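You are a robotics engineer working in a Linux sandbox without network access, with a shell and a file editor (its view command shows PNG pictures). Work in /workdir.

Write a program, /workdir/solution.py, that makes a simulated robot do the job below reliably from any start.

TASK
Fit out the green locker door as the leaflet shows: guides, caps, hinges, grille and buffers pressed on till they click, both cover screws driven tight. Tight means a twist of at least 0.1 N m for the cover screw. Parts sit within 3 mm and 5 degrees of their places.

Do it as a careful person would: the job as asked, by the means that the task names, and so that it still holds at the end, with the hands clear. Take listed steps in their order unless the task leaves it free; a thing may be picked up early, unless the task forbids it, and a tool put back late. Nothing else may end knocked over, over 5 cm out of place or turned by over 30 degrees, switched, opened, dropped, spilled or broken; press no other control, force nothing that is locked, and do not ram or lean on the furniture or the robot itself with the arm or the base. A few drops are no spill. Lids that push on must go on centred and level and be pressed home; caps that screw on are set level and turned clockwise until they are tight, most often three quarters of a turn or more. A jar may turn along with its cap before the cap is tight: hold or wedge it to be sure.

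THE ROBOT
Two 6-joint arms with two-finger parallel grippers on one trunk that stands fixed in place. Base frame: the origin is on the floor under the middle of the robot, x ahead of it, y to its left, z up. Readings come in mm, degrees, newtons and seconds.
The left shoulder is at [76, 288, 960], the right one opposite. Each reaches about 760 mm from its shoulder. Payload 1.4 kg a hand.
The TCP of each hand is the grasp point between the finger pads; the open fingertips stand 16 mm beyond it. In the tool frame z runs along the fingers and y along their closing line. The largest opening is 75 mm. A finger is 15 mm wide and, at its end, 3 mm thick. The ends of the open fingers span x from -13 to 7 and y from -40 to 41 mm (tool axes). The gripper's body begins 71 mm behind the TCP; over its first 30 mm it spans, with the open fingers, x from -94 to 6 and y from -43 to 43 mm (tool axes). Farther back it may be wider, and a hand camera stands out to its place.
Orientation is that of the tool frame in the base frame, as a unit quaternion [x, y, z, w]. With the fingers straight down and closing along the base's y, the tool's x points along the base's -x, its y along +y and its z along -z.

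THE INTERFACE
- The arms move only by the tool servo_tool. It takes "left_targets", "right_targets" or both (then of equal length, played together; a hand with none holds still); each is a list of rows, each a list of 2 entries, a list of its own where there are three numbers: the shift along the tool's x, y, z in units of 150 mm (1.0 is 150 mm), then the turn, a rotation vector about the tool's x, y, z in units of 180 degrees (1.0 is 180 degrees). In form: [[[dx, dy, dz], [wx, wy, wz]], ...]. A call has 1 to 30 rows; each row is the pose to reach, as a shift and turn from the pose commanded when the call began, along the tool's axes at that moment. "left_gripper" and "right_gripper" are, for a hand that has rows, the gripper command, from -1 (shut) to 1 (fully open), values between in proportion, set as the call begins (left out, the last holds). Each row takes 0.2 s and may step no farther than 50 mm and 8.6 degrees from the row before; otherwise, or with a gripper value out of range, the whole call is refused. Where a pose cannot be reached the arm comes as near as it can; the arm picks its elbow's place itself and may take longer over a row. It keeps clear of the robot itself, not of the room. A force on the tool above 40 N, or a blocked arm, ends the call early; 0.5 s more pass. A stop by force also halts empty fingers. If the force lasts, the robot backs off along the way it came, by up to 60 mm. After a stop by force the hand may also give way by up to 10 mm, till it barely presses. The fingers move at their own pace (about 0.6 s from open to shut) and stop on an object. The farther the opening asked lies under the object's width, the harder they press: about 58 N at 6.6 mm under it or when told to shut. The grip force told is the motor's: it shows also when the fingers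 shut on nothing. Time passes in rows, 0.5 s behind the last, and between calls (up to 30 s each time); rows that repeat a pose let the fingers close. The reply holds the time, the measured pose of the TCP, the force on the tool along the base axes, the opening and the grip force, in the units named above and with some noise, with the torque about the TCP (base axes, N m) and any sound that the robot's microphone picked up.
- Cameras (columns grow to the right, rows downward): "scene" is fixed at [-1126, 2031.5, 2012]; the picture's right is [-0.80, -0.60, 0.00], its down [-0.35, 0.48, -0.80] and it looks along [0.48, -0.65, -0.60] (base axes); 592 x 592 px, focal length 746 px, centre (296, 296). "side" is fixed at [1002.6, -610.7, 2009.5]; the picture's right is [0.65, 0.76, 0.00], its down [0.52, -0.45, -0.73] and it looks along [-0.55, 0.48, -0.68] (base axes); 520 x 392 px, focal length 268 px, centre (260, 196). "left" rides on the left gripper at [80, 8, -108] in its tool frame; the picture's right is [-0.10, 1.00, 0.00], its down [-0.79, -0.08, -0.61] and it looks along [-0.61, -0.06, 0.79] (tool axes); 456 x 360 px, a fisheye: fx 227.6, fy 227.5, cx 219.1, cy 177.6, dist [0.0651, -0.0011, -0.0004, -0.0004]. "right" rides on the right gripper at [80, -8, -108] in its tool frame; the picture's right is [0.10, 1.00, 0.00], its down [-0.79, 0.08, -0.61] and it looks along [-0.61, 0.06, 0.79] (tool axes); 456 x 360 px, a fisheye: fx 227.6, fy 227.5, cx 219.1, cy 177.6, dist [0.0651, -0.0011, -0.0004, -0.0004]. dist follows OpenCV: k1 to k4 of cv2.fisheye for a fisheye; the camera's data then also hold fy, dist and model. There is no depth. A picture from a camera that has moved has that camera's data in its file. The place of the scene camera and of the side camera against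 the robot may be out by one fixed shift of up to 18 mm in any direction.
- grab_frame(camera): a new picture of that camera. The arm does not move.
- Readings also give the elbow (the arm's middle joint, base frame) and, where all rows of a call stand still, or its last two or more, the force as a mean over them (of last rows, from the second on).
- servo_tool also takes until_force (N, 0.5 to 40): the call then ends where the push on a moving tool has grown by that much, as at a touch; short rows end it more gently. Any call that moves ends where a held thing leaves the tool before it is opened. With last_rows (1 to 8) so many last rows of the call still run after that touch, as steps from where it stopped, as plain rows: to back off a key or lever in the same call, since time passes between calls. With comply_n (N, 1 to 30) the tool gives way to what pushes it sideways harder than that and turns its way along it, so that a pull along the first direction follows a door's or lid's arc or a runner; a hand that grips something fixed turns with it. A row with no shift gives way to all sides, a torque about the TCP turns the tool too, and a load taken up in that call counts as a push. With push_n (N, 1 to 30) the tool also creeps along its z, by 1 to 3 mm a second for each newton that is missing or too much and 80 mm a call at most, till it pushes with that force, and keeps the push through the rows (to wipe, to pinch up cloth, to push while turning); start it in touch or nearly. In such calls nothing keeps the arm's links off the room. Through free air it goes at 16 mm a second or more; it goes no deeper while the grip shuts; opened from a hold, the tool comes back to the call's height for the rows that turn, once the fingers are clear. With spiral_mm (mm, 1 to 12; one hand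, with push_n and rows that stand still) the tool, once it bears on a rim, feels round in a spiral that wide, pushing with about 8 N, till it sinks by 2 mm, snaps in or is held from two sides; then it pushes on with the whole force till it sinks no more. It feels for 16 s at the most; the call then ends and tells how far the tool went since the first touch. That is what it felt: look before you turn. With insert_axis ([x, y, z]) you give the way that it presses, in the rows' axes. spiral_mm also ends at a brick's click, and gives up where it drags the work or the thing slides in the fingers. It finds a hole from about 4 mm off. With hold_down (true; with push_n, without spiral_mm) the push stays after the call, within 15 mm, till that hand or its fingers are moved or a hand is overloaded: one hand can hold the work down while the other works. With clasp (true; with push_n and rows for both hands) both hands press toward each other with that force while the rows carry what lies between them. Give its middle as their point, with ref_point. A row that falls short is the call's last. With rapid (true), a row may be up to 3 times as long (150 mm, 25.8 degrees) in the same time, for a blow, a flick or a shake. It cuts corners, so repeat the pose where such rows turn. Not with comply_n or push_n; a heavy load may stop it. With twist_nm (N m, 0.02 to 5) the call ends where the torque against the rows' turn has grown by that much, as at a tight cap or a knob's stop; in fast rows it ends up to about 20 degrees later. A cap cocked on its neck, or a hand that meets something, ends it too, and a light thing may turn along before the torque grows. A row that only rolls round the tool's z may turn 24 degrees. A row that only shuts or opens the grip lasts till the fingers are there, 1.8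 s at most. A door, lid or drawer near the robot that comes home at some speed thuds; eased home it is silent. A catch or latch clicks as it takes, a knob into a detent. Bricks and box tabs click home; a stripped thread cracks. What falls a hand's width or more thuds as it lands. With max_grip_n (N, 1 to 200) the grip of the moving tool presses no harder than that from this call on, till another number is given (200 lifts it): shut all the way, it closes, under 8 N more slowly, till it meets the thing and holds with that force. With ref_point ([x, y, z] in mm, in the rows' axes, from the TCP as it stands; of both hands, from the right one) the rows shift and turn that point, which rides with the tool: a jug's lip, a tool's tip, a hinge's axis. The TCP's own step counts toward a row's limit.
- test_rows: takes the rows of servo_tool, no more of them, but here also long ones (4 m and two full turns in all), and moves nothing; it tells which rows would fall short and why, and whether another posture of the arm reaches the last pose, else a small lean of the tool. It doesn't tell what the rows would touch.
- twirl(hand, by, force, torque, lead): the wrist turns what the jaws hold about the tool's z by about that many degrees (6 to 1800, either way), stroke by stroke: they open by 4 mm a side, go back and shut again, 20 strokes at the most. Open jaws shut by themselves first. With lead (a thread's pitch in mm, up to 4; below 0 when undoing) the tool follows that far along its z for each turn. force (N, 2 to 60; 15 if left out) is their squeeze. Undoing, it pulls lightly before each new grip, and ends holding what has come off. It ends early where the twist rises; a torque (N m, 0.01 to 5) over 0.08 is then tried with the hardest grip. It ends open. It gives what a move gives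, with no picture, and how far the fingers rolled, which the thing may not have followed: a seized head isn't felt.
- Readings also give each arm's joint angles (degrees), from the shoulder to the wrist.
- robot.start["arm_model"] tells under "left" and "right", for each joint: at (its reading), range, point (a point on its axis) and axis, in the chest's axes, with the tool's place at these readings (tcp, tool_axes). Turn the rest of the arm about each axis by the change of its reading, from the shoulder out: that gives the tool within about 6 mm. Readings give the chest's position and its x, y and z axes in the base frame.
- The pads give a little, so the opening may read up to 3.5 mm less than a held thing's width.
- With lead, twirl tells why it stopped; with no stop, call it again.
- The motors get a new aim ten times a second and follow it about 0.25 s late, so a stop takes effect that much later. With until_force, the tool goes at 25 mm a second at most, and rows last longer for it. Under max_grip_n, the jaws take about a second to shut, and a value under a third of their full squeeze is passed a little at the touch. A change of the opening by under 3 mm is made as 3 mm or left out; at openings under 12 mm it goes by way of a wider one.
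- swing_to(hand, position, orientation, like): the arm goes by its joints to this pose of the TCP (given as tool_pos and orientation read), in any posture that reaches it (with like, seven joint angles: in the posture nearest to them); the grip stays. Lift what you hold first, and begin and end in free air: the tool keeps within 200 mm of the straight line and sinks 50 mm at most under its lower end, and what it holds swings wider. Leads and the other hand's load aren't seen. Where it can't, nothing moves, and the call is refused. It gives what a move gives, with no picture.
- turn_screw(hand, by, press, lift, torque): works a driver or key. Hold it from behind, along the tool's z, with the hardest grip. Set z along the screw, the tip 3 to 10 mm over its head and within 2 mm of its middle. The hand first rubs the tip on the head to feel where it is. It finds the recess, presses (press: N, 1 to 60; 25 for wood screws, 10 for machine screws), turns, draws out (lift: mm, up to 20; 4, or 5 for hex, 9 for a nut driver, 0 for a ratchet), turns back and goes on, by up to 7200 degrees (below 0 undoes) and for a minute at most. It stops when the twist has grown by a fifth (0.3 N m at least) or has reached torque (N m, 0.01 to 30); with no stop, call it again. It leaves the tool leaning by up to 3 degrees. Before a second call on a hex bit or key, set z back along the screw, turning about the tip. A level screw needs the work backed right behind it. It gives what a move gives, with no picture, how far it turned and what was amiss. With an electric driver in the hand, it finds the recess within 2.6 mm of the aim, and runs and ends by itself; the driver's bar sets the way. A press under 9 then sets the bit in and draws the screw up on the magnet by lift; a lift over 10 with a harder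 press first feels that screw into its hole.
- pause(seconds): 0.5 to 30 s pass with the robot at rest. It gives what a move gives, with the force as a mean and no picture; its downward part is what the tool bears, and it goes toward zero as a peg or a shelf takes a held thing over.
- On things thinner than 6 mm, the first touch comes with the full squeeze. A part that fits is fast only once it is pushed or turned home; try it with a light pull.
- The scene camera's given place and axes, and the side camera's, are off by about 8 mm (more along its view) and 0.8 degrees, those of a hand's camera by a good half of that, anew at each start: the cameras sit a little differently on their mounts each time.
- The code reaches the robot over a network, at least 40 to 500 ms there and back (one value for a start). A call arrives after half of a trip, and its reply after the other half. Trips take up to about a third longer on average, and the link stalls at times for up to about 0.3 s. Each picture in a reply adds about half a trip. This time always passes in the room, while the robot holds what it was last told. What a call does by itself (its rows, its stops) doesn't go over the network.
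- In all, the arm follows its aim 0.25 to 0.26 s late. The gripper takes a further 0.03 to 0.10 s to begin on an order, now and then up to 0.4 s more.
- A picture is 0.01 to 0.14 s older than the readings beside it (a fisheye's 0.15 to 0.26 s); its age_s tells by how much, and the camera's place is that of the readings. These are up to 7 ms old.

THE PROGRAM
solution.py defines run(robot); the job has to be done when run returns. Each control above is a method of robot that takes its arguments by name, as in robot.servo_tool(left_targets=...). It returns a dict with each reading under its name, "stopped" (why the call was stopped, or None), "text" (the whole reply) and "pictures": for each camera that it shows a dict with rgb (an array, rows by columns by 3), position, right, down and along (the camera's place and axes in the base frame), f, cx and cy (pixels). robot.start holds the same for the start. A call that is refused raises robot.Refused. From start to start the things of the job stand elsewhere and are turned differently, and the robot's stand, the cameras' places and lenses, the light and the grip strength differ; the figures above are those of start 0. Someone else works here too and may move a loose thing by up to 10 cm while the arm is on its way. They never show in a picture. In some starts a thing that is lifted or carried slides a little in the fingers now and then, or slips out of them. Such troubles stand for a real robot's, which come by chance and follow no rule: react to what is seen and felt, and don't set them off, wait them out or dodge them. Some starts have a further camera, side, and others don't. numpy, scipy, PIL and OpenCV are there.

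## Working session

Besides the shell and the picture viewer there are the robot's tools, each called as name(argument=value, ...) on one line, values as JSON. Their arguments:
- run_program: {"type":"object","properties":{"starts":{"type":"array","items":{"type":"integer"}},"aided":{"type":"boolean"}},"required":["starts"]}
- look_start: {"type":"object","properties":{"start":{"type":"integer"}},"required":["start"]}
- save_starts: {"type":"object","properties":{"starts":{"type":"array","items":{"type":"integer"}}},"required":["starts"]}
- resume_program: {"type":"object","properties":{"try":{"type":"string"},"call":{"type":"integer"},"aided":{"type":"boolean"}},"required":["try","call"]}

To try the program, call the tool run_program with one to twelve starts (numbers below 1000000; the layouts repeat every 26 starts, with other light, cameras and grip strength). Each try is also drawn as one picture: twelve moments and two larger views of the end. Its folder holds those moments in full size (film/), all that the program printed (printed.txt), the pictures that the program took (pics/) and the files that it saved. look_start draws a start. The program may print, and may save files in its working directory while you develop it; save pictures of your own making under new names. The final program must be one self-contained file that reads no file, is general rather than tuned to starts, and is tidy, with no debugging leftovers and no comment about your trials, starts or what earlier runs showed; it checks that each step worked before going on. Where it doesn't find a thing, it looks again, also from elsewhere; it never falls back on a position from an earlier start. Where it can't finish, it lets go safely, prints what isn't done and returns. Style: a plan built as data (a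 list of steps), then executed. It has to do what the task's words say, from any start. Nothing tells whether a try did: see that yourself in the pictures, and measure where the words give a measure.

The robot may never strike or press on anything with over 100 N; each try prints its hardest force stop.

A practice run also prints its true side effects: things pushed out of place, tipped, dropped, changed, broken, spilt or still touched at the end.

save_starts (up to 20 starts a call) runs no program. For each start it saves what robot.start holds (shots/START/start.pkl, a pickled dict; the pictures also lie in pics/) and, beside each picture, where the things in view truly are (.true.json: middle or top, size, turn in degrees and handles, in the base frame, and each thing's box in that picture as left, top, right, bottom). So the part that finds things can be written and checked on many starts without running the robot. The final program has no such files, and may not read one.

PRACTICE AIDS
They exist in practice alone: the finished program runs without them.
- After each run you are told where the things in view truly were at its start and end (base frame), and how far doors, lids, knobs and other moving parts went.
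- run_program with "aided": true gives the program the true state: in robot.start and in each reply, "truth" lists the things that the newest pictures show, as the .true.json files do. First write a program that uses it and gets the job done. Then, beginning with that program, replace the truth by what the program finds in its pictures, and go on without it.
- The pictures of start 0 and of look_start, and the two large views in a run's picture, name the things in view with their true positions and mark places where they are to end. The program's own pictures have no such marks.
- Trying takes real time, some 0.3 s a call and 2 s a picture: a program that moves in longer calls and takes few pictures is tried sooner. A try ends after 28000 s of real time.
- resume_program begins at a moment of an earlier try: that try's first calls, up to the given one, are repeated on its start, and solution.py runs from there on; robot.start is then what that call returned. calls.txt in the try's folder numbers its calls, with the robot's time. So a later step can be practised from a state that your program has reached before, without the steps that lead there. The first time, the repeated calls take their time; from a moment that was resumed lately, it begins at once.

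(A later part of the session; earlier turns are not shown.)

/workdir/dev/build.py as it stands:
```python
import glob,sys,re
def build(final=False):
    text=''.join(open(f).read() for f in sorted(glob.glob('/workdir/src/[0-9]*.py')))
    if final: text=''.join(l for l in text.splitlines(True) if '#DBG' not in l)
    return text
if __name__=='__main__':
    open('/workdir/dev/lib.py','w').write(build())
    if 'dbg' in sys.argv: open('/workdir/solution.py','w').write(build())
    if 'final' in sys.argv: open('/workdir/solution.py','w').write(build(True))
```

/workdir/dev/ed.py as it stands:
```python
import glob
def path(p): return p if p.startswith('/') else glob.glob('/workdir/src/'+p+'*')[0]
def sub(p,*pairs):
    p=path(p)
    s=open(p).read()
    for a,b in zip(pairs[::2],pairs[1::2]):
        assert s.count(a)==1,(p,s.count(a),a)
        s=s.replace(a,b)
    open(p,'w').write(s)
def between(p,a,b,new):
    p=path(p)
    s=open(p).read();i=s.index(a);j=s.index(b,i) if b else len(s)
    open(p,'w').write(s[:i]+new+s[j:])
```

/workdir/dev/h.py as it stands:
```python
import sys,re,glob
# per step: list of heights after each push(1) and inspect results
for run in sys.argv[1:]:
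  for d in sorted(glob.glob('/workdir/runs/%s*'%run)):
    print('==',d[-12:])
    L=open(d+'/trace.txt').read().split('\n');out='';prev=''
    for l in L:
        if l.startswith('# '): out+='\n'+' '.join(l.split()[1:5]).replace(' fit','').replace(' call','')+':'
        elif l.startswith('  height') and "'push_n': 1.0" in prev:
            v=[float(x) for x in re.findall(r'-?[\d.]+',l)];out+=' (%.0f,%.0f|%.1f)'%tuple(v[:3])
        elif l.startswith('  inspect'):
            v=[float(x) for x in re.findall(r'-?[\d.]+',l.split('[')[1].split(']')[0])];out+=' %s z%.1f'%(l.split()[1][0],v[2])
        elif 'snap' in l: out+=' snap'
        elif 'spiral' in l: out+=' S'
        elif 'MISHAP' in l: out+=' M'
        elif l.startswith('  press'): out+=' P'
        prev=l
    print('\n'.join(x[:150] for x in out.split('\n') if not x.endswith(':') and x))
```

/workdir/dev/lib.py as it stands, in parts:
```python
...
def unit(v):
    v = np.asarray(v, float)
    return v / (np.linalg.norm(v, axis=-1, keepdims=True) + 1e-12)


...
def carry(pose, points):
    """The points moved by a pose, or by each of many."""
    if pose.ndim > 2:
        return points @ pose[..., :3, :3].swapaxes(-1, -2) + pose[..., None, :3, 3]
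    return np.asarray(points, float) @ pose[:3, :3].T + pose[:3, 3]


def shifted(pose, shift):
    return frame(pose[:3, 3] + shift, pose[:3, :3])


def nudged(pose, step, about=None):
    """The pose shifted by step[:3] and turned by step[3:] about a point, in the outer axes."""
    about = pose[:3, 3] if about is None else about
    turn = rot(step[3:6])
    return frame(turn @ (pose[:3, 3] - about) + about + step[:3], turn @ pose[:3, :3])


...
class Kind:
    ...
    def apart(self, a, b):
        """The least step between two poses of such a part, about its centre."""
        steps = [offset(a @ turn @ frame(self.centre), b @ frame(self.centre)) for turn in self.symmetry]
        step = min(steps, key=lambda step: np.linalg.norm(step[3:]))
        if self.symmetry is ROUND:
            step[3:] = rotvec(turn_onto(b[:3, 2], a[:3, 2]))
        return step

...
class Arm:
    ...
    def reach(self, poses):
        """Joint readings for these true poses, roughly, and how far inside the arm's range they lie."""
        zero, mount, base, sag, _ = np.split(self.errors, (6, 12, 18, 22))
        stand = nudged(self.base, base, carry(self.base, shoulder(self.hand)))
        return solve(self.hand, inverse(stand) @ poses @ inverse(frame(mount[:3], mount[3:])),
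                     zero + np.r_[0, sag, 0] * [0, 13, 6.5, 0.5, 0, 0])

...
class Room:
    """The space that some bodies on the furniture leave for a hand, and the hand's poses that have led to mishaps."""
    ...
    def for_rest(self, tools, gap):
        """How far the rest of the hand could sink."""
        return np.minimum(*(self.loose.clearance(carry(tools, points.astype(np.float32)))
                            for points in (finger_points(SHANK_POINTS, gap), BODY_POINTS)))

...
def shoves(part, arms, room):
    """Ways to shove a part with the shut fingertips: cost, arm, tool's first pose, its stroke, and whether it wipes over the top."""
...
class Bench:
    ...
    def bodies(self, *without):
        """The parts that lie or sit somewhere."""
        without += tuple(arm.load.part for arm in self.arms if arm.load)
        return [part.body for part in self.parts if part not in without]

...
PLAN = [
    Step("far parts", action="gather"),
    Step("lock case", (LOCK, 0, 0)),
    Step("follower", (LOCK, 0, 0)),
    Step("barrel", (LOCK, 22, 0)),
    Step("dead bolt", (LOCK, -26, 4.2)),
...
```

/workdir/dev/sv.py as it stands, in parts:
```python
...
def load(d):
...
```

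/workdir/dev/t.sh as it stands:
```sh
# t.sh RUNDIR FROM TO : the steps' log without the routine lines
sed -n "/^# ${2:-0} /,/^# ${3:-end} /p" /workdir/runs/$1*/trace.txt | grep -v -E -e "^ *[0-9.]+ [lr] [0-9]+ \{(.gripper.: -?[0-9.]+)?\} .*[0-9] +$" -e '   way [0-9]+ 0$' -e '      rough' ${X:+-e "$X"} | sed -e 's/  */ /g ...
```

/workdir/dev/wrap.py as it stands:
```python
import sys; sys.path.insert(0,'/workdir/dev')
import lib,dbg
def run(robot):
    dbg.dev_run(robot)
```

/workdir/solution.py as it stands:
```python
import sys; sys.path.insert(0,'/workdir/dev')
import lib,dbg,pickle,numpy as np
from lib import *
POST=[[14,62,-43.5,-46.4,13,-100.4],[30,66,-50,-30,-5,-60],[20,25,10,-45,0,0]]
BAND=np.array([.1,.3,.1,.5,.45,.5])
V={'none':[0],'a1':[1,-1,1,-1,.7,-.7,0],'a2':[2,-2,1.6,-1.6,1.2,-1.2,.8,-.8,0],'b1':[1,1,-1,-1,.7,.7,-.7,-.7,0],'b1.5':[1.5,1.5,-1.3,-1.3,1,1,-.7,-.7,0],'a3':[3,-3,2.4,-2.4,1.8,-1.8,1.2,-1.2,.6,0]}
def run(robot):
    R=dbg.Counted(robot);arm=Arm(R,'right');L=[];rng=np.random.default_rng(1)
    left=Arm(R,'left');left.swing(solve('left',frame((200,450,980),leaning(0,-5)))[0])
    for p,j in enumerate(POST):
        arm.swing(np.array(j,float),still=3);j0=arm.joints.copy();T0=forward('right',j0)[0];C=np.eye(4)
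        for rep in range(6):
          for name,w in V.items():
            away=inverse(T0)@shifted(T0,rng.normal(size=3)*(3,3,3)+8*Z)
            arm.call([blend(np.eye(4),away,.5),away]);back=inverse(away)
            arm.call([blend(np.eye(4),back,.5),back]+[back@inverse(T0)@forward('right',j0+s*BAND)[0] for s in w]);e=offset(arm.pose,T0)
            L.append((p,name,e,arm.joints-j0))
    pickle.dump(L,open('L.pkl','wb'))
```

```bash
cd /workdir; cat src/20_models.py; X='look|eased|height|^    [a-z ]* \[|way' W=150 sh dev/t.sh 042_start149 15 16 | grep -E 'inspect|press|fingertips|wiped|deliver' | head -24
```

```text
# ---------------------------------------------------------------- the kit and the hand
# All measures are in mm. The kit's frame lies on the board under the middle of the door, with x toward
# the hinges and z up. A part's frame lies at its foot and is parallel to the kit's when it is fitted.

BOTH = (1, -1)
TABLE = -12.0
FLOOR = 2.8
LOCK = -55.0


def dot(centre, radius, height):
    return rod(centre, radius, (height - 0.3, height + 1), "black", sides=12)


def stud(centre, radius, height, paint="pin", foot=1.0):
    return peg(centre, [(radius, foot), (radius, height - 1.6), (radius - 1, height)], paint, sides=12)


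def collar(x, y, length, width):
    inside = box((x - length + 1.9, x + length - 1.9), (y - width + 1.9, y + width - 1.9), (FLOOR, 12))
    return box((x - length, x + length), (y - width, y + width), (1, 7.6), "green", [inside])


def door_side(s):
    notch = box((LOCK - 15 * s - 7, LOCK - 15 * s + 7), (160 * s, 180 * s), (14, 30))
    return [box((109.8 * s, 108.3 * s), span(169.6), (0, 19.5), "green"),
            box(span(109.8), (169.6 * s, 168.1 * s), (0, 19.5), "green", [notch]),
            rod((LOCK, 68 * s), 6, (1, 31.6), "pin"),
            peg((LOCK, 68 * s), [(6, 31.6), (4.8, 34)], "steel", [dot((LOCK, 68 * s), 3, 34)]),
            collar(LOCK - 15 * s, 135 * s, 15.4, 10.4),
            stud((LOCK + 15 * s, 40 * s), 2.5, 15), stud((-92, 103 * s), 3, 13), stud((22, 141.8 * s), 3.1, 17.4),
            stud((75.7, 92 * s), 2.8, 11.4), stud((75.7, 124 * s), 2.8, 11.4)]


def board_side(s):
    return [box((-120, -111), (146 * s, 171 * s), (0, 7.5), "brown"),
            box((-120, -87), (171 * s, 180 * s), (0, 7.5), "brown"),
            box((86, 114), (171 * s, 180 * s), (0, 7.5), "brown"),
            box((5 + 55 * s - 4.3, 5 + 55 * s + 4.3), (334, 406), (0, 12), "brown"),
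            rod((-148.3, -246.5 + 25 * s), 7.7, (0, 11), "brown", [rod((-148.3, -246.5 + 25 * s), 3.2, (1, 30), sides=12)])]


DOOR = Model(box(span(109.8), span(169.6), (0, FLOOR), "green"), collar(76, 0, 20.4, 42.4),
             box((63.6, 88.4), span(33.8), (1, FLOOR + 0.3), "black"), *door_side(1), *door_side(-1))
BOARD = Model(box((-199.7, 140), span(428.5), (TABLE, 0), "wood"), *board_side(1), *board_side(-1),
              box((-82, -48), (208, 242), (0, 6.5), "brown", [rod((-65, 225), 8.5, (0.2, 30))]),
              box((-196, -182), (326, 422), (0, 0.3), "paper"))
TABLE_TOP = Model(box((-235, 330), span(640), (TABLE - 30, TABLE), "table"))

SHAPES = {
    "lock case": Model(box(span(25), span(50), (0, 10), "steel", bevel=3.5, holes=[
        dot((15, 40), 3, 10), dot((-15, -40), 3, 10), rod((0, 0), 8, (-1, 11), "shade"),
        rod((0, 22), 8.2, (-1, 11), "shade"), box(span(4.6), (22, 40.8), (-1, 11), "shade"),
        box(span(20), (-34, -18), (4.2, 11))])),
    "barrel": Model(rod((0, 0), 7.6, (0, 25.4), "brass"), box(span(4), (0, 18.5), (0, 25.4), "brass"),
                    rod((0, 0), 5.5, (20, 25.7), "steel"), box(span(0.5), span(4), (20, 25.9), "black")),
    "follower": Model(rod((0, 0), 7.5, (0, 10.5), "brass"), box(span(21), span(7), (10.5, 13.5), "brass", bevel=5),
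                      box(span(4), span(4), (13.5, 27.5), "slate"),
                      *[stud((15 * s, 0), 2.5, 24.5, "brass", 13.5) for s in BOTH]),
    "dead bolt": Model(box(span(19), span(7), (0, 8.8), "slate"), box((-14.7, -1.4), span(5.8), (8.8, 23.5), "slate")),
    "rod guide": Model(Solid([(a * (13 - c), b * (7.8 - c), z) for a in BOTH for b in BOTH
                              for c, z in ((1.2, 0), (0, 1.2), (0, 25.6))],
                             "white", [box(span(5.6), span(20), (14.6, 40))])),
    "latch rod": Model(rod((0, 0), 7.2, (0, 4), "steel", [rod((0, 0), 2.9, (-1, 6), "shade", sides=12)]),
                       Solid([(s * x, y, z) for s in BOTH for x, y in ((5, 4), (5, 171), (2, 177.6)) for z in (0, 4)],
                             "steel")),
    "lock cover": Model(box(span(28), span(76.5), (0, 33), "green", [
        box(span(26), span(90), (-1, 27)), *[rod((0, 68 * s), 3.7, (20, 40), "shade", sides=12) for s in BOTH]])),
    "cover screw": Model(peg((0, 0), [(2, 0), (3, 1), (3, 14)], "steel", sides=12),
                         peg((0, 0), [(5.5, 14), (5.5, 17), (4.5, 18)], "steel")),
    "grille": Model(box(span(17.8), span(39.8), (0, 16.2), "cream", bevel=1.5, holes=[
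        box((x - 1.35, x + 1.35), span(33.3), (1, 30), "black") for x in (-10.2, -3.4, 3.4, 10.2)])),
    "hinge": Model(box((-10.5, 16), span(26), (0, 2.5), "steel", [dot((0, 16 * s), 3, 2.5) for s in BOTH], bevel=2),
                   box((13.3, 16), span(26), (0, 19.5), "steel"), rod((19.5, 14.5), 6.3, span(26), "steel", axis=1),
                   rod((19.5, 14.5), 3, span(29), "slate", axis=1, sides=12)),
    "stiffener": Model(box(span(20), span(154), (0, 1.8), "steel",
                           [rod((0, 142 * s), 3.5, (-1, 5), "shade", sides=12) for s in BOTH]),
                       box(span(12.8), span(126.5), (1.8, 15.7), "steel",
                           [box(span(11.4), span(200), (2.1, 14.3), "shade")])),
    "push cap": Model(peg((0, 0), [(7.9, 0), (7.9, 15), (5, 18), (1.5, 19.3)], "rubber", [rod((0, 0), 3.4, (-1, 12), "black", sides=12)])),
    "buffer": Model(peg((0, 0), [(6.3, 0), (7, 0.8), (7, 19.2), (4.7, 22)], "red", [rod((0, 0), 3.4, (-1, 12), "black", sides=12)])),
    "screwdriver": Model(peg((0, 0), [(10, -83), (13.5, -78), (13.5, -14), (9, -8)], "amber", axis=0),
                         peg((0, 0), [(9, -8), (12.5, 0), (12.5, 11), (8, 16)], "amber", axis=0),
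                         rod((0, 0), 3, (16, 84), "steel", axis=0, sides=12)),
    "leaflet": Model(Solid([(x, 210 * s, z) for s in BOTH for x, z in ((0, 4), (145, 265), (148, 264), (3, 4))], "print"),
                     box((0, 193), span(210), (0, 4), "print")),
}

TIP = 14.7
FINGER_SECTIONS = [(TIP, -5.5, 0.0, 2.4, 2.4), (-11.2, -29.3, 0.6, 6.9, 4.0), (-29.5, -46.5, 1.8, 14.3, 6.0),
                   (-52.5, -60.0, 3.2, 23.6, 20.0), (-61.8, -60.0, 3.2, 23.6, 23.6)]


def finger(s, rack):
    """A finger at no opening, from its sections (z, back, inside, outside at the front and at the back)."""
    cuts = [[(x, s * y, z) for x, y in ((6.3, inner), (6.3, outer), (back, inner), (back, rear))]
            for z, back, inner, outer, rear in FINGER_SECTIONS]
    solids = [Solid(a + b, "hand") for a, b in itertools.pairwise(cuts)]
    if rack:
        solids += [box((-60, 6.3), (3.2 * s, 23.5 * s), (-67.9, -61.8), "hand"),
                   box((-14, 6.3), (-34.9 * s, 5 * s), (-67.9, -63.2), "hand")]
    return Model(*solids)


def palm(s):
    return Model(box((-88, -4), (-38 * s, 45 * s), (-80, -68.5), "hand"), box((-80, 5), span(25), (-80, -77), "hand"),
                 rod((-44, 0), 27, (-150, -80), "hand"))


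GRIPPERS = {hand: (palm(side), finger(1, side == 1), finger(-1, side == -1)) for hand, side in SIDE.items()}


def gripper_bodies(hand, pose, gap):
    return [(model, pose @ frame((0, s * gap / 2, 0))) for model, s in zip(GRIPPERS[hand], (0, 1, -1))]
 deliver 5 [76. 0. 8.9]
 inspect False False 60/0.57/0.34 [0.2 -0.1 0. 0.1 0.8 -1.5] 270/1.02/2.00 [-7.4 0.5 3.4 -0. 8.6 1.3] p100
 inspect False False 138/0.78/0.36 [0.1 0.2 -0.7 -1.2 1.5 -2.2] 491/1.14/1.88 [-7.4 0.4 3. 0.1 10. 1.4] p101
 inspect False False 196/0.70/0.36 [-0.4 0.3 -0.4 -1.4 1.3 -2.3] 700/1.10/1.71 [-7.4 0.3 2.9 0.3 10. 1.6] p102
 fingertips 0.8 12 1 0 [-10 33 18] strut 29 spare 13
 fingertips 0.5 11 1 26 [10 39 0] strut 29 spare 7
 press [7.4 -0.2 -2.9 -0.6 -10.2 -2.2]
 wiped [5.2 -2.6 3.2 -0.7 1.6 -2.4] [7.7 -3.2 -2.7 0.2 -0.3 -2.9] [5.2 -2.6 0. 0. 0. -2.4]
 inspect False False 89/0.98/0.40 [-0.9 -0.5 -0.7 1.3 1.8 0.2] 224/1.22/1.67 [-6.2 -0.2 2.8 0.7 10. 2.5] p103
 inspect False False 136/0.67/0.34 [-2.1 -0.7 0.8 -0.4 0.1 -0.1] 448/1.02/1.77 [-7.5 -0.1 3.5 0.4 10.4 1.9] p104
 inspect False False 128/0.56/0.26 [-0.6 -0.3 -0.1 -0.3 0.2 0.1] 573/0.97/1.77 [-7.7 -0.4 3.7 0.1 10.4 1.4] p105
 fingertips 0.8 11 1 0 [10 39 0] strut 29 spare 8
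 fingertips 0.5 11 1 26 [10 39 0] strut 29 spare 8
 press [8.2 0. -3.3 -0.7 -10.3 -2. ]
 wiped [3.1 -4. 4. -1.1 2.2 -2.1] [5.1 -2.9 -2.7 0. -0.6 -2. ] [3.1 -4. 0. 0. 0. -2.1]
 inspect False False 77/0.86/0.32 [-0.7 -0.3 -0.5 0.2 -0.1 0.5] 233/1.22/1.61 [-6.7 0.3 2.9 0.7 10.2 2.2] p106
 inspect False False 126/0.65/0.30 [-2.1 -0.3 0.6 -0.3 -0.9 0.1] 438/1.01/1.64 [-8. -0.3 3.6 0.4 10.4 1.6] p107
 inspect False False 127/0.55/0.27 [-0.3 -0.2 -0.5 -0.2 -0.9 0.4] 579/0.98/1.73 [-8. -0.3 3.6 0.2 10.5 1.2] p108
 fingertips 0.8 11 1 0 [10 39 0] strut 29 spare 8
 fingertips 0.5 11 1 26 [10 39 0] strut 29 spare 8
 press [8.3 0.2 -3.3 -0.6 -10.4 -1.6]
 wiped [3.9 -1.9 3.2 -0.5 1.4 -1.8] [5.9 -2.5 -2.4 -0. -0.5 -2.2] [3.9 -1.9 0. 0. 0. -1.8]
 inspect False False 77/0.74/0.35 [-0.4 -0.3 -0.4 0.4 -0.8 -0.1] 104/0.63/0.45 [-4.9 -1.6 2.6 5.1 -6.5 11.1] p109
 inspect False False 56/0.37/0.11 [-0.1 -0.2 -0.1 -0.8 -2.3 -0.6] 171/0.65/0.34 [-10.3 -1.5 4.4 -1.1 -2. -3.2] p110
```

```bash
cd /workdir/dev; PYTHONPATH=. python /tmp/e1.py; python build.py; cat > g9.py <<'EOF'
import pickle,numpy as np,lib,dbg,time,sys,cv2
from lib import *
for run in ('042_start149','042_start88','042_start151'):
    f,k,n=pickle.load(open('/workdir/runs/%s/state15.pkl'%run,'rb'))
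    g=[p for p in f.parts if p.kind.name==PLAN[k].name and not p.fitted][0]
    step=PLAN[k]
    for d in ([-7.4,.4,3,0,10,1.4],[7.4,.4,3,0,-10,1.4],[0,6,3,-4,0,0]):
        g.pose=nudged(step.seat,np.array(d),carry(step.seat,g.kind.centre))
        room=Room(f.bodies(g));t=time.time()
        miss = g.kind.apart(step.seat, g.pose)[:3] * (1, 1, 0)
        S=shoves(g,f.arms,room,[(1, miss + 2 * unit(miss))]);print(run,d,time.time()-t)
        for c,a,T,st,w in S[:3]: print('   %.1f'%c,a.hand,carry(T,15.5*Z),'x',T[:3,0].round(2),'z',T[:3,2].round(2),st,w,'rest %.1f'%room.for_rest(T,0),'reach %.1f %.1f'%(a.reach(T)[1],a.reach(shifted(T,st))[1]))
EOF
python g9.py
```

```text
042_start149 [-7.4, 0.4, 3, 0, 10, 1.4] 0.11698412895202637
   -0.8 right [41.8  3.7 11. ] x [-0.8 -0.3 -0.6] z [ 0.6  0.2 -0.8] [15.4 -0.8 -0. ] False rest 14.8 reach 21.0 14.6
   -0.7 right [42.1  2.   8.6] x [-0.8 -0.3 -0.6] z [ 0.6  0.2 -0.8] [11.4 -0.6 -0. ] False rest 12.5 reach 21.3 16.5
   -0.7 right [37.8  3.9 11. ] x [-0.8 -0.3 -0.6] z [ 0.6  0.2 -0.8] [19.4 -1.  -0. ] False rest 19.1 reach 22.6 14.6
042_start149 [7.4, 0.4, 3, 0, -10, 1.4] 0.047858476638793945
   1.0 right [119.9   3.9  22.1] x [ 0.5 -0.7 -0.6] z [ 0.3  0.8 -0.6] [-19.4  -1.   -0. ] False rest 2.0 reach 10.0 19.0
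   1.1 right [112.1   3.6  20.6] x [-0.  -0.9 -0.3] z [ 0.7  0.2 -0.7] [-11.4  -0.6  -0. ] True rest 25.9 reach 13.0 17.9
   1.2 right [116.    3.7  20.7] x [ 0.3 -0.6 -0.7] z [ 0.3  0.8 -0.6] [-15.4  -0.8  -0. ] False rest 3.0 reach 6.7 14.0
042_start149 [0, 6, 3, -4, 0, 0] 0.09125638008117676
   -0.4 left [79.6 53.6 11.5] x [-0.5 -0.9 -0. ] z [ 0.6 -0.4 -0.7] [  0. -14.  -0.] False rest 14.7 reach 13.2 10.7
   -0.4 right [79.6 61.2 11.3] x [ 0.4 -0.9 -0. ] z [ 0.6  0.2 -0.8] [  0. -18.  -0.] False rest 10.3 reach 15.3 19.7
   -0.4 right [79.8 57.1 14.2] x [-0.2 -0.8 -0.6] z [ 0.6  0.4 -0.7] [  0. -14.  -0.] False rest 4.7 reach 12.6 15.4
042_start88 [-7.4, 0.4, 3, 0, 10, 1.4] 0.12335371971130371
   -0.8 right [45.7  2.4  9.8] x [ 0.  1. -0.] z [ 0.1 -0.  -1. ] [11.4 -0.6 -0. ] False rest 29.3 reach 18.2 14.4
   -0.8 right [42.1  3.  10.9] x [-0.9  0.  -0.4] z [ 0.4  0.1 -0.9] [15.4 -0.8 -0. ] False rest 29.3 reach 34.5 28.1
   -0.8 right [38.1  3.4 10.5] x [-0.9 -0.2 -0.3] z [ 0.3  0.1 -0.9] [19.4 -1.  -0. ] False rest 30.7 reach 27.5 19.2
042_start88 [7.4, 0.4, 3, 0, -10, 1.4] 0.06785988807678223
   -0.5 right [120.2   3.5  10.2] x [ 0.3 -1.  -0.1] z [ 0.3  0.2 -0.9] [-19.4  -1.   -0. ] False rest 12.9 reach 10.6 19.4
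   -0.3 right [112.6   2.7  16. ] x [-0.9  0.1 -0.4] z [ 0.4  0.2 -0.9] [-11.4  -0.6  -0. ] False rest 20.9 reach 8.5 13.9
   0.9 right [116.1   3.3  22.1] x [ 0.5 -0.9 -0. ] z [ 0.7  0.4 -0.6] [-15.4  -0.8  -0. ] False rest 15.3 reach 18.0 18.3
042_start88 [0, 6, 3, -4, 0, 0] 0.11511373519897461
   -0.7 right [80.2 52.3 13. ] x [-0.8  0.  -0.5] z [ 0.5 -0.  -0.8] [  0. -10.  -0.] False rest 23.7 reach 24.5 26.2
   -0.7 right [80.2 56.4 12.3] x [-0.9 -0.2 -0.4] z [ 0.4  0.1 -0.9] [  0. -14.  -0.] False rest 26.5 reach 9.9 12.1
   -0.6 right [80.2 60.4 13. ] x [-0.8 -0.2 -0.5] z [ 0.5  0.1 -0.8] [  0. -18.  -0.] False rest 27.0 reach 25.4 28.1
042_start151 [-7.4, 0.4, 3, 0, 10, 1.4] 0.11852431297302246
   -0.8 right [42.   3.1 10.7] x [-0.9 -0.2 -0.4] z [ 0.4  0.1 -0.9] [15.4 -0.8 -0. ] False rest 29.7 reach 32.4 26.1
   -0.8 right [45.7  3.2 10.9] x [-0.  -1.  -0.1] z [ 0.2  0.1 -1. ] [11.4 -0.6 -0. ] False rest 32.3 reach 20.6 15.7
   -0.7 right [38.   3.5 10.8] x [-0.8 -0.5 -0.3] z [ 0.3  0.1 -0.9] [19.4 -1.  -0. ] False rest 30.4 reach 26.6 18.5
042_start151 [7.4, 0.4, 3, 0, -10, 1.4] 0.06406760215759277
   -0.5 right [120.1   3.5   8.7] x [ 0.3 -0.9 -0.3] z [ 0.2  0.4 -0.9] [-19.4  -1.   -0. ] False rest 8.4 reach 10.6 19.6
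   0.6 right [112.6   2.7  17.9] x [-0.9  0.1 -0.3] z [ 0.3  0.6 -0.8] [-11.4  -0.6  -0. ] False rest 17.3 reach 3.0 8.6
   1.0 right [116.3   3.3  17.9] x [-0.1 -0.9 -0.3] z [ 0.7  0.2 -0.7] [-15.4  -0.8  -0. ] True rest 23.2 reach 44.6 50.4
042_start151 [0, 6, 3, -4, 0, 0] 0.11477375030517578
   -0.7 right [80.2 56.4 12.6] x [-0.8 -0.2 -0.5] z [ 0.5  0.1 -0.9] [  0. -14.  -0.] False rest 25.6 reach 17.0 19.1
   -0.7 right [80.2 52.2 12.5] x [-0.9  0.3 -0.4] z [ 0.4 -0.  -0.9] [  0. -10.  -0.] False rest 26.1 reach 10.7 12.2
   -0.6 right [80.1 60.  10.9] x [-0.7  0.7 -0.2] z [ 0.3  0.1 -0.9] [  0. -18.  -0.] False rest 29.9 reach 12.0 14.2
```

```bash
cd /workdir/dev; python - <<'EOF'
from ed import sub
sub('76','[(1, miss + 2 * unit(miss))]','[(1, miss + unit(miss))]')
EOF
python build.py && cp wrap.py ../solution.py; python -m pyflakes lib.py 2>&1 | head
```

```text
python3.13: No module named pyflakes
```

run_program(starts=[93,105,98,108,112,116,111,175])

```text
start 93: the program did not end by itself; ended at 476 s after 213 calls; force stops 0; side effects: none; picture: runs/046_start93/film.png
truly, at the start (base frame, mm): lock case middle [345.0, 175.0, 757.0], turned -90.0 degrees; latch follower middle [414.0, 184.0, 766.0], turned 1.0 degrees; profile barrel middle [466.0, 215.0, 765.0], turned -134.0 degrees; dead bolt middle [549.0, 207.0, 764.0], turned 53.0 degrees; flat latch rod middle [490.0, 275.0, 766.0], turned 0.0 degrees; flat latch rod middle [490.0, 325.0, 766.0], turned 0.0 degrees; green lock cover middle [309.0, -421.0, 768.0], turned 65.0 degrees; door stiffener middle [323.0, -70.0, 760.0], turned -90.0 degrees; rod guide middle [367.0, 288.0, 760.0], turned -59.0 degrees; push cap middle [530.0, -292.0, 761.0], turned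 -90.0 degrees; door buffer middle [590.0, -303.0, 759.0], turned 78.0 degrees; clip-on hinge middle [646.0, -430.0, 753.0], turned 106.0 degrees; cover screw middle [490.0, -391.0, 756.0], turned -12.0 degrees; rod guide middle [293.0, 181.0, 760.0], turned 173.0 degrees; push cap middle [619.0, -286.0, 761.0], turned -94.0 degrees; door buffer middle [622.0, -28.0, 759.0], turned 97.0 degrees
truly, at the end (base frame, mm): lock case middle [430.0, -70.0, 760.0], turned -90.0 degrees; latch follower middle [431.0, -70.0, 769.0], turned 90.0 degrees; profile barrel middle [430.0, -43.0, 768.0], turned -90.0 degrees; dead bolt middle [430.0, -96.0, 771.0], turned -89.0 degrees; flat latch rod middle [490.0, 275.0, 766.0], turned 0.0 degrees; flat latch rod middle [490.0, 325.0, 766.0], turned 0.0 degrees; green lock cover middle [309.0, -421.0, 768.0], turned 65.0 degrees; door stiffener middle [323.0, -70.0, 760.0], turned -90.0 degrees; rod guide middle [367.0, 288.0, 760.0], turned -59.0 degrees; push cap middle [530.0, -292.0, 761.0], turned -90.0 degrees; door buffer middle [591.0, -303.0, 759.0], turned 78.0 degrees; clip-on hinge middle [646.0, -430.0, 753.0], turned 106.0 degrees; rod guide middle [293.0, 181.0, 760.0], turned 174.0 degrees; push cap middle [619.0, -286.0, 761.0], turned -94.0 degrees; door buffer middle [622.0, -28.0, 759.0], turned 97.0 degrees; clip-on hinge middle [465.0, -315.0, 765.0], turned -90.0 degrees

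start 105: the program did not end by itself; ended at 669 s after 303 calls; force stops 0; side effects: none; picture: runs/046_start105/film.png
truly, at the start (base frame, mm): lock case middle [357.0, 257.0, 757.0], turned -150.0 degrees; latch follower middle [583.0, 472.0, 755.0], turned -149.0 degrees; profile barrel middle [455.0, 332.0, 765.0], turned -161.0 degrees; dead bolt middle [574.0, 245.0, 764.0], turned -168.0 degrees; flat latch rod middle [540.0, 375.0, 766.0], turned 0.0 degrees; flat latch rod middle [540.0, 425.0, 766.0], turned 0.0 degrees; green lock cover middle [440.0, -305.0, 768.0], turned 0.0 degrees; door stiffener middle [373.0, 30.0, 760.0], turned -90.0 degrees; rod guide middle [465.0, 482.0, 748.0], turned 4.0 degrees; push cap middle [580.0, -192.0, 761.0], turned -90.0 degrees; door buffer middle [674.0, -260.0, 759.0], turned 84.0 degrees; clip-on hinge middle [322.0, -182.0, 753.0], turned -87.0 degrees; cover screw middle [367.0, -151.0, 756.0], turned 109.0 degrees; rod guide middle [518.0, 271.0, 760.0], turned 116.0 degrees; door buffer middle [618.0, -223.0, 759.0], turned -121.0 degrees; clip-on hinge middle [483.0, -183.0, 765.0], turned -19.0 degrees
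truly, at the end (base frame, mm): lock case middle [480.0, 30.0, 760.0], turned -90.0 degrees; latch follower middle [481.0, 30.0, 769.0], turned 88.0 degrees; profile barrel middle [481.0, 57.0, 768.0], turned -90.0 degrees; dead bolt middle [480.0, 4.0, 771.0], turned -91.0 degrees; flat latch rod middle [540.0, 375.0, 766.0], turned 0.0 degrees; flat latch rod middle [541.0, 425.0, 766.0], turned 0.0 degrees; green lock cover middle [440.0, -305.0, 768.0], turned 0.0 degrees; door stiffener middle [373.0, 30.0, 760.0], turned -90.0 degrees; rod guide middle [465.0, 482.0, 748.0], turned 4.0 degrees; push cap middle [580.0, -192.0, 761.0], turned -90.0 degrees; door buffer middle [674.0, -260.0, 759.0], turned 84.0 degrees; clip-on hinge middle [322.0, -182.0, 753.0], turned -87.0 degrees; cover screw middle [367.0, -151.0, 756.0], turned 109.0 degrees; rod guide middle [518.0, 271.0, 760.0], turned 116.0 degrees; door buffer middle [618.0, -223.0, 759.0], turned -121.0 degrees; clip-on hinge middle [483.0, -183.0, 765.0], turned -19.0 degrees

start 98: the program ran to its end; ended at 3927 s after 1957 calls; force stops 0; side effects: none; picture: runs/046_start98/film.png
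truly, at the start (base frame, mm): lock case middle [395.0, 275.0, 757.0], turned -90.0 degrees; latch follower middle [366.0, 372.0, 766.0], turned 57.0 degrees; profile barrel middle [318.0, 296.0, 747.0], turned 72.0 degrees; dead bolt middle [601.0, 296.0, 764.0], turned 84.0 degrees; flat latch rod middle [540.0, 375.0, 766.0], turned 0.0 degrees; flat latch rod middle [540.0, 425.0, 766.0], turned 0.0 degrees; green lock cover middle [440.0, -305.0, 768.0], turned 0.0 degrees; door stiffener middle [373.0, 30.0, 760.0], turned -90.0 degrees; rod guide middle [490.0, 329.0, 760.0], turned -60.0 degrees; clip-on hinge middle [377.0, -166.0, 765.0], turned 25.0 degrees; cover screw middle [389.0, -225.0, 756.0], turned -52.0 degrees; rod guide middle [529.0, 230.0, 760.0], turned -70.0 degrees; push cap middle [730.0, -270.0, 748.0], turned -80.0 degrees; door buffer middle [555.0, -223.0, 759.0], turned -46.0 degrees; clip-on hinge middle [515.0, -215.0, 765.0], turned -90.0 degrees; cover screw middle [326.0, -217.0, 744.0], turned 11.0 degrees
truly, at the end (base frame, mm): lock case middle [481.0, 30.0, 760.0], turned -90.0 degrees; flat latch rod middle [466.0, 115.0, 771.0], turned 90.0 degrees; flat latch rod middle [496.0, -56.0, 771.0], turned -90.0 degrees; green lock cover middle [481.0, 30.0, 772.0], turned 89.0 degrees; door stiffener middle [563.0, 30.0, 771.0], turned -92.0 degrees; rod guide middle [466.0, 165.0, 768.0], turned -91.0 degrees; push cap middle [404.0, 334.0, 761.0], turned 148.0 degrees; door buffer middle [349.0, -219.0, 759.0], turned -121.0 degrees; clip-on hinge middle [616.0, 138.0, 768.0], turned -90.0 degrees; rod guide middle [496.0, -105.0, 768.0], turned -89.0 degrees; push cap middle [366.0, -376.0, 760.0], turned 154.0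 degrees; clip-on hinge middle [615.0, -78.0, 768.0], turned -90.0 degrees; cover screw middle [481.0, 98.0, 783.0], turned -51.0 degrees; vent grille middle [612.0, 30.0, 763.0], turned 90.0 degrees; amber screwdriver middle [518.0, -372.0, 772.0], turned 0.0 degrees
failed: ['19 ']

start 108: the program ran to its end; ended at 3167 s after 1404 calls; force stops 0; side effects: none; picture: runs/046_start108/film.png
truly, at the start (base frame, mm): lock case middle [367.0, 172.0, 757.0], turned -54.0 degrees; latch follower middle [322.0, 84.0, 755.0], turned -127.0 degrees; profile barrel middle [468.0, 145.0, 765.0], turned 95.0 degrees; dead bolt middle [576.0, 138.0, 764.0], turned -5.0 degrees; flat latch rod middle [540.0, 225.0, 766.0], turned 0.0 degrees; flat latch rod middle [540.0, 275.0, 766.0], turned 0.0 degrees; green lock cover middle [440.0, -455.0, 768.0], turned 0.0 degrees; door stiffener middle [373.0, -120.0, 760.0], turned -90.0 degrees; rod guide middle [588.0, 324.0, 753.0], turned 84.0 degrees; push cap middle [665.0, -334.0, 761.0], turned 134.0 degrees; door buffer middle [675.0, -379.0, 759.0], turned -24.0 degrees; clip-on hinge middle [453.0, -365.0, 765.0], turned -90.0 degrees; cover screw middle [321.0, -382.0, 744.0], turned 156.0 degrees; rod guide middle [540.0, 165.0, 765.0], turned -90.0 degrees; push cap middle [600.0, -340.0, 761.0], turned 97.0 degrees; door buffer middle [604.0, -427.0, 759.0], turned 164.0 degrees
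truly, at the end (base frame, mm): lock case middle [480.0, -120.0, 760.0], turned -90.0 degrees; flat latch rod middle [466.0, -34.0, 771.0], turned 90.0 degrees; flat latch rod middle [496.0, -215.0, 771.0], turned -91.0 degrees; green lock cover middle [479.0, -120.0, 772.0], turned 90.0 degrees; door stiffener middle [557.0, -120.0, 763.0], turned 90.0 degrees; rod guide middle [495.0, -255.0, 768.0], turned -90.0 degrees; push cap middle [557.0, -262.0, 767.0], turned -158.0 degrees; door buffer middle [443.0, -223.0, 766.0], turned 76.0 degrees; clip-on hinge middle [615.0, -12.0, 768.0], turned -91.0 degrees; cover screw middle [481.0, -52.0, 783.0], turned -22.0 degrees; rod guide middle [466.0, 15.0, 768.0], turned -89.0 degrees; push cap middle [558.0, 22.0, 767.0], turned 21.0 degrees; door buffer middle [444.0, -17.0, 766.0], turned -134.0 degrees; clip-on hinge middle [615.0, -228.0, 768.0], turned -90.0 degrees; cover screw middle [480.0, -188.0, 783.0], turned 143.0 degrees; vent grille middle [611.0, -120.0, 763.0], turned -90.0 degrees
failed: []

start 112: the program did not end by itself; ended at 289 s after 134 calls; force stops 0; side effects: none; picture: runs/046_start112/film.png
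truly, at the start (base frame, mm): lock case middle [428.0, 306.0, 757.0], turned -40.0 degrees; latch follower middle [410.0, 137.0, 766.0], turned 101.0 degrees; profile barrel middle [339.0, 112.0, 765.0], turned 87.0 degrees; dead bolt middle [580.0, 181.0, 764.0], turned -163.0 degrees; flat latch rod middle [540.0, 275.0, 766.0], turned 0.0 degrees; flat latch rod middle [540.0, 325.0, 766.0], turned 0.0 degrees; green lock cover middle [440.0, -405.0, 768.0], turned 0.0 degrees; door stiffener middle [373.0, -70.0, 760.0], turned -90.0 degrees; rod guide middle [665.0, 253.0, 760.0], turned 119.0 degrees; push cap middle [580.0, -292.0, 761.0], turned -90.0 degrees; door buffer middle [667.0, -297.0, 759.0], turned 165.0 degrees; clip-on hinge middle [454.0, -315.0, 765.0], turned -90.0 degrees; cover screw middle [314.0, -404.0, 744.0], turned 155.0 degrees; rod guide middle [624.0, 383.0, 753.0], turned 97.0 degrees; push cap middle [665.0, -341.0, 761.0], turned 40.0 degrees; door buffer middle [622.0, -292.0, 759.0], turned -125.0 degrees
truly, at the end (base frame, mm): lock case middle [480.0, -70.0, 760.0], turned -90.0 degrees; latch follower middle [480.0, -70.0, 769.0], turned 90.0 degrees; profile barrel middle [339.0, 112.0, 765.0], turned 87.0 degrees; dead bolt middle [580.0, 181.0, 764.0], turned -163.0 degrees; flat latch rod middle [556.0, 265.0, 762.0], turned 8.0 degrees; flat latch rod middle [540.0, 325.0, 766.0], turned 0.0 degrees; green lock cover middle [440.0, -405.0, 768.0], turned 0.0 degrees; door stiffener middle [373.0, -70.0, 760.0], turned -90.0 degrees; rod guide middle [665.0, 253.0, 760.0], turned 118.0 degrees; push cap middle [580.0, -292.0, 761.0], turned -90.0 degrees; door buffer middle [667.0, -297.0, 759.0], turned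 165.0 degrees; clip-on hinge middle [454.0, -315.0, 765.0], turned -90.0 degrees; cover screw middle [314.0, -404.0, 744.0], turned 155.0 degrees; rod guide middle [624.0, 383.0, 753.0], turned 97.0 degrees; push cap middle [665.0, -341.0, 761.0], turned 40.0 degrees; door buffer middle [622.0, -292.0, 759.0], turned -125.0 degrees

start 116: the program did not end by itself; ended at 2859 s after 1303 calls; force stops 0; side effects: none; picture: runs/046_start116/film.png
truly, at the start (base frame, mm): lock case middle [380.0, 399.0, 757.0], turned 20.0 degrees; latch follower middle [420.0, 205.0, 766.0], turned -90.0 degrees; profile barrel middle [340.0, 193.0, 765.0], turned 94.0 degrees; dead bolt middle [527.0, 187.0, 764.0], turned 168.0 degrees; flat latch rod middle [490.0, 325.0, 766.0], turned 0.0 degrees; flat latch rod middle [490.0, 375.0, 766.0], turned 0.0 degrees; green lock cover middle [390.0, -355.0, 768.0], turned 0.0 degrees; door stiffener middle [323.0, -20.0, 760.0], turned -90.0 degrees; rod guide middle [372.0, 243.0, 760.0], turned -106.0 degrees; push cap middle [624.0, 28.0, 761.0], turned 30.0 degrees; door buffer middle [662.0, -199.0, 747.0], turned 123.0 degrees; clip-on hinge middle [398.0, -243.0, 765.0], turned -107.0 degrees; cover screw middle [268.0, -21.0, 744.0], turned -56.0 degrees; rod guide middle [463.0, 243.0, 760.0], turned -158.0 degrees; push cap middle [563.0, -255.0, 761.0], turned -168.0 degrees; door buffer middle [605.0, -262.0, 759.0], turned 85.0 degrees
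truly, at the end (base frame, mm): lock case middle [431.0, -21.0, 760.0], turned -90.0 degrees; flat latch rod middle [446.0, -106.0, 771.0], turned -90.0 degrees; flat latch rod middle [416.0, 64.0, 771.0], turned 90.0 degrees; green lock cover middle [430.0, -20.0, 772.0], turned 90.0 degrees; door stiffener middle [508.0, -21.0, 763.0], turned -90.0 degrees; rod guide middle [416.0, 115.0, 768.0], turned 91.0 degrees; push cap middle [508.0, -162.0, 767.0], turned 20.0 degrees; door buffer middle [662.0, -199.0, 747.0], turned 123.0 degrees; clip-on hinge middle [565.0, -128.0, 768.0], turned -90.0 degrees; cover screw middle [431.0, 48.0, 783.0], turned 80.0 degrees; rod guide middle [446.0, -155.0, 768.0], turned 90.0 degrees; push cap middle [508.0, 122.0, 767.0], turned -8.0 degrees; door buffer middle [527.0, -205.0, 759.0], turned 78.0 degrees; clip-on hinge middle [565.0, 88.0, 768.0], turned -90.0 degrees; cover screw middle [431.0, -88.0, 783.0], turned 174.0 degrees; vent grille middle [562.0, -20.0, 763.0], turned 89.0 degrees

start 111: the program did not end by itself; ended at 651 s after 298 calls; force stops 0; side effects: ld guide0 is still touched; picture: runs/046_start111/film.png
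truly, at the start (base frame, mm): lock case middle [374.0, 257.0, 757.0], turned -24.0 degrees; latch follower middle [535.0, 247.0, 766.0], turned -43.0 degrees; profile barrel middle [396.0, 372.0, 765.0], turned -167.0 degrees; dead bolt middle [667.0, 340.0, 764.0], turned -79.0 degrees; flat latch rod middle [540.0, 375.0, 766.0], turned 0.0 degrees; flat latch rod middle [540.0, 425.0, 766.0], turned 0.0 degrees; green lock cover middle [440.0, -305.0, 768.0], turned 0.0 degrees; door stiffener middle [373.0, 30.0, 760.0], turned -90.0 degrees; rod guide middle [325.0, 340.0, 754.0], turned 158.0 degrees; push cap middle [646.0, -249.0, 761.0], turned 168.0 degrees; door buffer middle [657.0, -180.0, 759.0], turned -165.0 degrees; clip-on hinge middle [453.0, -215.0, 765.0], turned -90.0 degrees; cover screw middle [372.0, -377.0, 756.0], turned -162.0 degrees; rod guide middle [510.0, 302.0, 760.0], turned 41.0 degrees; push cap middle [577.0, -171.0, 761.0], turned -46.0 degrees; door buffer middle [671.0, -74.0, 759.0], turned -76.0 degrees
truly, at the end (base frame, mm): lock case middle [480.0, 30.0, 760.0], turned -90.0 degrees; latch follower middle [481.0, 30.0, 769.0], turned -90.0 degrees; profile barrel middle [481.0, 57.0, 768.0], turned -90.0 degrees; dead bolt middle [480.0, 5.0, 771.0], turned -90.0 degrees; flat latch rod middle [541.0, 375.0, 766.0], turned 0.0 degrees; flat latch rod middle [541.0, 425.0, 766.0], turned 0.0 degrees; green lock cover middle [440.0, -305.0, 768.0], turned 0.0 degrees; door stiffener middle [373.0, 30.0, 760.0], turned -90.0 degrees; rod guide middle [326.0, 338.0, 781.0], turned 154.0 degrees; push cap middle [646.0, -249.0, 761.0], turned 168.0 degrees; door buffer middle [657.0, -180.0, 759.0], turned -165.0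 degrees; clip-on hinge middle [454.0, -215.0, 765.0], turned -90.0 degrees; rod guide middle [466.0, 165.0, 768.0], turned 90.0 degrees; push cap middle [577.0, -171.0, 761.0], turned -46.0 degrees; door buffer middle [358.0, -159.0, 763.0], turned 138.0 degrees; clip-on hinge middle [351.0, -222.0, 765.0], turned 0.0 degrees

start 175: the program ran to its end; ended at 3363 s after 1609 calls; force stops 0; side effects: none; picture: runs/046_start175/film.png
truly, at the start (base frame, mm): lock case middle [450.0, 149.0, 757.0], turned 177.0 degrees; latch follower middle [369.0, 230.0, 754.0], turned 154.0 degrees; profile barrel middle [597.0, 184.0, 765.0], turned -74.0 degrees; dead bolt middle [652.0, 215.0, 764.0], turned 102.0 degrees; flat latch rod middle [590.0, 275.0, 766.0], turned 0.0 degrees; flat latch rod middle [590.0, 325.0, 766.0], turned 0.0 degrees; green lock cover middle [439.0, -473.0, 768.0], turned 94.0 degrees; door stiffener middle [423.0, -70.0, 760.0], turned -90.0 degrees; rod guide middle [367.0, 78.0, 748.0], turned 136.0 degrees; push cap middle [605.0, -281.0, 761.0], turned 80.0 degrees; door buffer middle [697.0, -263.0, 759.0], turned -117.0 degrees; clip-on hinge middle [392.0, -303.0, 765.0], turned 7.0 degrees; cover screw middle [445.0, -258.0, 756.0], turned 58.0 degrees; rod guide middle [442.0, 301.0, 760.0], turned 130.0 degrees; push cap middle [643.0, -308.0, 761.0], turned -146.0 degrees; door buffer middle [719.0, -220.0, 759.0], turned -173.0 degrees
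truly, at the end (base frame, mm): lock case middle [530.0, -70.0, 760.0], turned -90.0 degrees; flat latch rod middle [546.0, -155.0, 771.0], turned -90.0 degrees; flat latch rod middle [515.0, 15.0, 771.0], turned 90.0 degrees; green lock cover middle [530.0, -70.0, 772.0], turned -90.0 degrees; door stiffener middle [607.0, -70.0, 763.0], turned 90.0 degrees; rod guide middle [546.0, -205.0, 768.0], turned -89.0 degrees; push cap middle [607.0, 72.0, 767.0], turned 45.0 degrees; door buffer middle [494.0, -173.0, 766.0], turned 149.0 degrees; clip-on hinge middle [665.0, 38.0, 768.0], turned -90.0 degrees; cover screw middle [531.0, -2.0, 783.0], turned 161.0 degrees; rod guide middle [515.0, 65.0, 768.0], turned -90.0 degrees; push cap middle [608.0, -212.0, 767.0], turned -75.0 degrees; door buffer middle [494.0, 33.0, 766.0], turned 145.0 degrees; clip-on hinge middle [665.0, -178.0, 768.0], turned -90.0 degrees; cover screw middle [531.0, -138.0, 783.0], turned 161.0 degrees; vent grille middle [662.0, -70.0, 763.0], turned 90.0 degrees
failed: []
```

```bash
cd /workdir; for s in 93 105 112 116 111; do echo == $s; tail -n 5 runs/046_start$s/printed.txt | cut -c1-300; tail -n 4 runs/046_start$s/trace.txt | cut -c1-200; grep '^# ' runs/046_start$s/trace.txt | tail -n 1; done; free -m; cat /sys/fs/cgroup/memory.max /sys/fs/cgroup/memory.events /sys/fs/cgroup/memory.peak 2>/dev/null; dmesg 2>/dev/null | tail -5; df -h /workdir | tail -1; du -sh runs; ls -la --time-style=full-iso runs/046_start*/trace.txt runs/046_start*/state00.pkl
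```

```text
== 93
   look [ 0.6  0.3 -0.4 -0.   0.1  0.1] ok 0.80
  inspect True False 57/1.03/1.27 [-0.5  0.  -0.  -0.   0.2  0.8] 57/1.02/1.23 [-0.4  0.5  0.4  0.9 -0.1  1. ]
   pic 14 call 213
# 5 fit rod guide call 213 real 867 cpu 120
# 5 fit rod guide call 213 real 867 cpu 120
== 105
   look [-0.2  0.4 -0.8 -0.   0.1 -0. ] ok 0.81
  inspect True False 33/0.88/1.13 [-0.5  1.  -0.1  0.3  1.1 -1.3] 32/0.86/1.15 [-1.7  1.4  1.2  0.3  1.6 -0.5]
   pic 18 call 303
# 5 fit rod guide call 303 real 931 cpu 129
# 5 fit rod guide call 303 real 931 cpu 129
== 112
   look [-0.5  0.3 -1.   0.1  0.1  0.1] ok 0.54
  inspect True False 46/0.47/1.50 [ 0.7  0.3  0.4 -0.1  0.7 -0.1] 46/0.46/1.49 [ 1.1  0.3  0.3 -0.   0.1  0. ]
   pic 6 call 134
# 3 fit barrel call 134 real 364 cpu 67
# 3 fit barrel call 134 real 364 cpu 67
== 116
   look [ 0.2 -1.   0.1 -0.1  0.1  0.2] ok 0.60
      rough buffer [  39.2 -182.     0. ] 0.61
    buffer [  42. -183.    7.] True 80/0.87/1.58 t89 80/0.87/1.58 t89 59/0.90/1.19 t82
found buffer [  42. -183.    7.] 80/0.87/1.58 True
# 21 fit buffer call 1294 real 2528 cpu 351
== 111
   eased [-0.3  0.1  0.3 -0.1  0.1  0.1] 
 649.0 l 4 {'gripper': -1.0} [-204.7  306.9   18.6] F [3.  0.4 0.9] Mz 0.02 gap 24.8 49.3  
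 651.3 l 6 {} [-203.4  305.9   44.7] F [ 0.   0.4 -3.9] Mz 0.0 gap 24.8 50.0  
 deliver None None
# 6 fit rod guide call 285 real 1004 cpu 115
               total        used        free      shared  buff/cache   available
Mem:            3984         377        2841          13         997        3607
Swap:              0           0           0
/dev/vda        252G  6.4G   75G   8% /
4.7G	runs
-rw-r--r-- 1 agent agent 6821381 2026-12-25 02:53:07.844795775 +0000 runs/046_start105/state00.pkl
-rw-r--r-- 1 agent agent   34625 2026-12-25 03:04:32.833758527 +0000 runs/046_start105/trace.txt
-rw-r--r-- 1 agent agent 6822020 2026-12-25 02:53:25.904875699 +0000 runs/046_start108/state00.pkl
-rw-r--r-- 1 agent agent  145327 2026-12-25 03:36:20.129470503 +0000 runs/046_start108/trace.txt
-rw-r--r-- 1 agent agent 6820258 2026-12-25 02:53:31.332551265 +0000 runs/046_start111/state00.pkl
-rw-r--r-- 1 agent agent   33697 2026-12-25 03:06:29.824121336 +0000 runs/046_start111/trace.txt
-rw-r--r-- 1 agent agent 6823974 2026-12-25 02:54:16.532961691 +0000 runs/046_start112/state00.pkl
-rw-r--r-- 1 agent agent   17828 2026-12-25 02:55:23.399070065 +0000 runs/046_start112/trace.txt
-rw-r--r-- 1 agent agent 6825321 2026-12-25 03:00:22.108107896 +0000 runs/046_start116/state00.pkl
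-rw-r--r-- 1 agent agent  139728 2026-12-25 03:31:51.572176954 +0000 runs/046_start116/trace.txt
-rw-r--r-- 1 agent agent 6823321 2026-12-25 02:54:38.557848758 +0000 runs/046_start175/state00.pkl
-rw-r--r-- 1 agent agent  166382 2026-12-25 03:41:06.542041421 +0000 runs/046_start175/trace.txt
-rw-r--r-- 1 agent agent 6823955 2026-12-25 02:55:02.505221501 +0000 runs/046_start93/state00.pkl
-rw-r--r-- 1 agent agent   26227 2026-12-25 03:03:44.912115308 +0000 runs/046_start93/trace.txt
-rw-r--r-- 1 agent agent 6821672 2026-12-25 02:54:31.029220357 +0000 runs/046_start98/state00.pkl
-rw-r--r-- 1 agent agent  206505 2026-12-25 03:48:19.020213045 +0000 runs/046_start98/trace.txt
```

```bash
cd /workdir; python dev/h.py 046 2>&1 | cut -c1-220 | head -70
```

```text
== 046_start105
1 lock case: T z-0.1
2 follower: T z-0.0
3 barrel: T z0.2
4 dead bolt: T z-0.1
== 046_start108
1 lock case: T z-0.0
2 follower: T z0.2
3 barrel: M S S T z0.3
4 dead bolt: T z-0.4
5 rod guide: T z0.3 snap T z-0.1
6 rod guide: snap T z-0.0
7 latch rod: T z0.1
8 latch rod: F z-0.2 T z0.6
10 lock cover: T z-0.0
11 cover screw: T z-0.2
12 cover screw: T z-0.4
15 grille: F z0.3 F z2.3 F z2.2 P snap T z0.2
16 hinge: snap T z-0.1
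17 hinge: snap T z-0.0
18 stiffener: S T z-0.0
19 push cap: snap T z0.6
20 push cap: snap T z0.5
21 buffer: M snap T z-0.0
22 buffer: M M snap T z-0.1
== 046_start111
1 lock case: T z-0.1
2 follower: T z0.2
3 barrel: S T z0.1
4 dead bolt: T z0.2
5 rod guide: snap T z-0.1
== 046_start112
1 lock case: T z-0.1
2 follower: T z0.4
== 046_start116
1 lock case: T z-0.0
2 follower: T z0.2
3 barrel: S S T z0.2
4 dead bolt: T z-0.2
5 rod guide: M snap T z-0.1
6 rod guide: snap T z-0.0
7 latch rod: M M T z-0.0
8 latch rod: T z0.3
10 lock cover: T z-0.1
11 cover screw: M T z0.0
12 cover screw: M M M M M T z-0.1
15 grille: M T z0.1 P snap T z0.0
16 hinge: snap T z0.1
17 hinge: T z0.2 P snap T z0.1
18 stiffener: T z0.1
19 push cap: snap T z0.2
20 push cap: snap T z0.3
21 buffer: M
== 046_start175
1 lock case: T z0.0
2 follower: S S T z0.2
3 barrel: T z0.5
4 dead bolt: T z-0.3
5 rod guide: snap T z-0.1
6 rod guide: snap T z-0.1
7 latch rod: M T z-0.0
8 latch rod: T z0.1
10 lock cover: T z-0.2
11 cover screw: T z-0.3
12 cover screw: M T z0.0
15 grille: F z0.3 F z-0.0 F z-0.3 P T z0.8 P snap T z0.0
16 hinge: snap T z-0.3
17 hinge: snap T z0.1
18 stiffener: S T z-0.1
19 push cap: snap T z0.6
```

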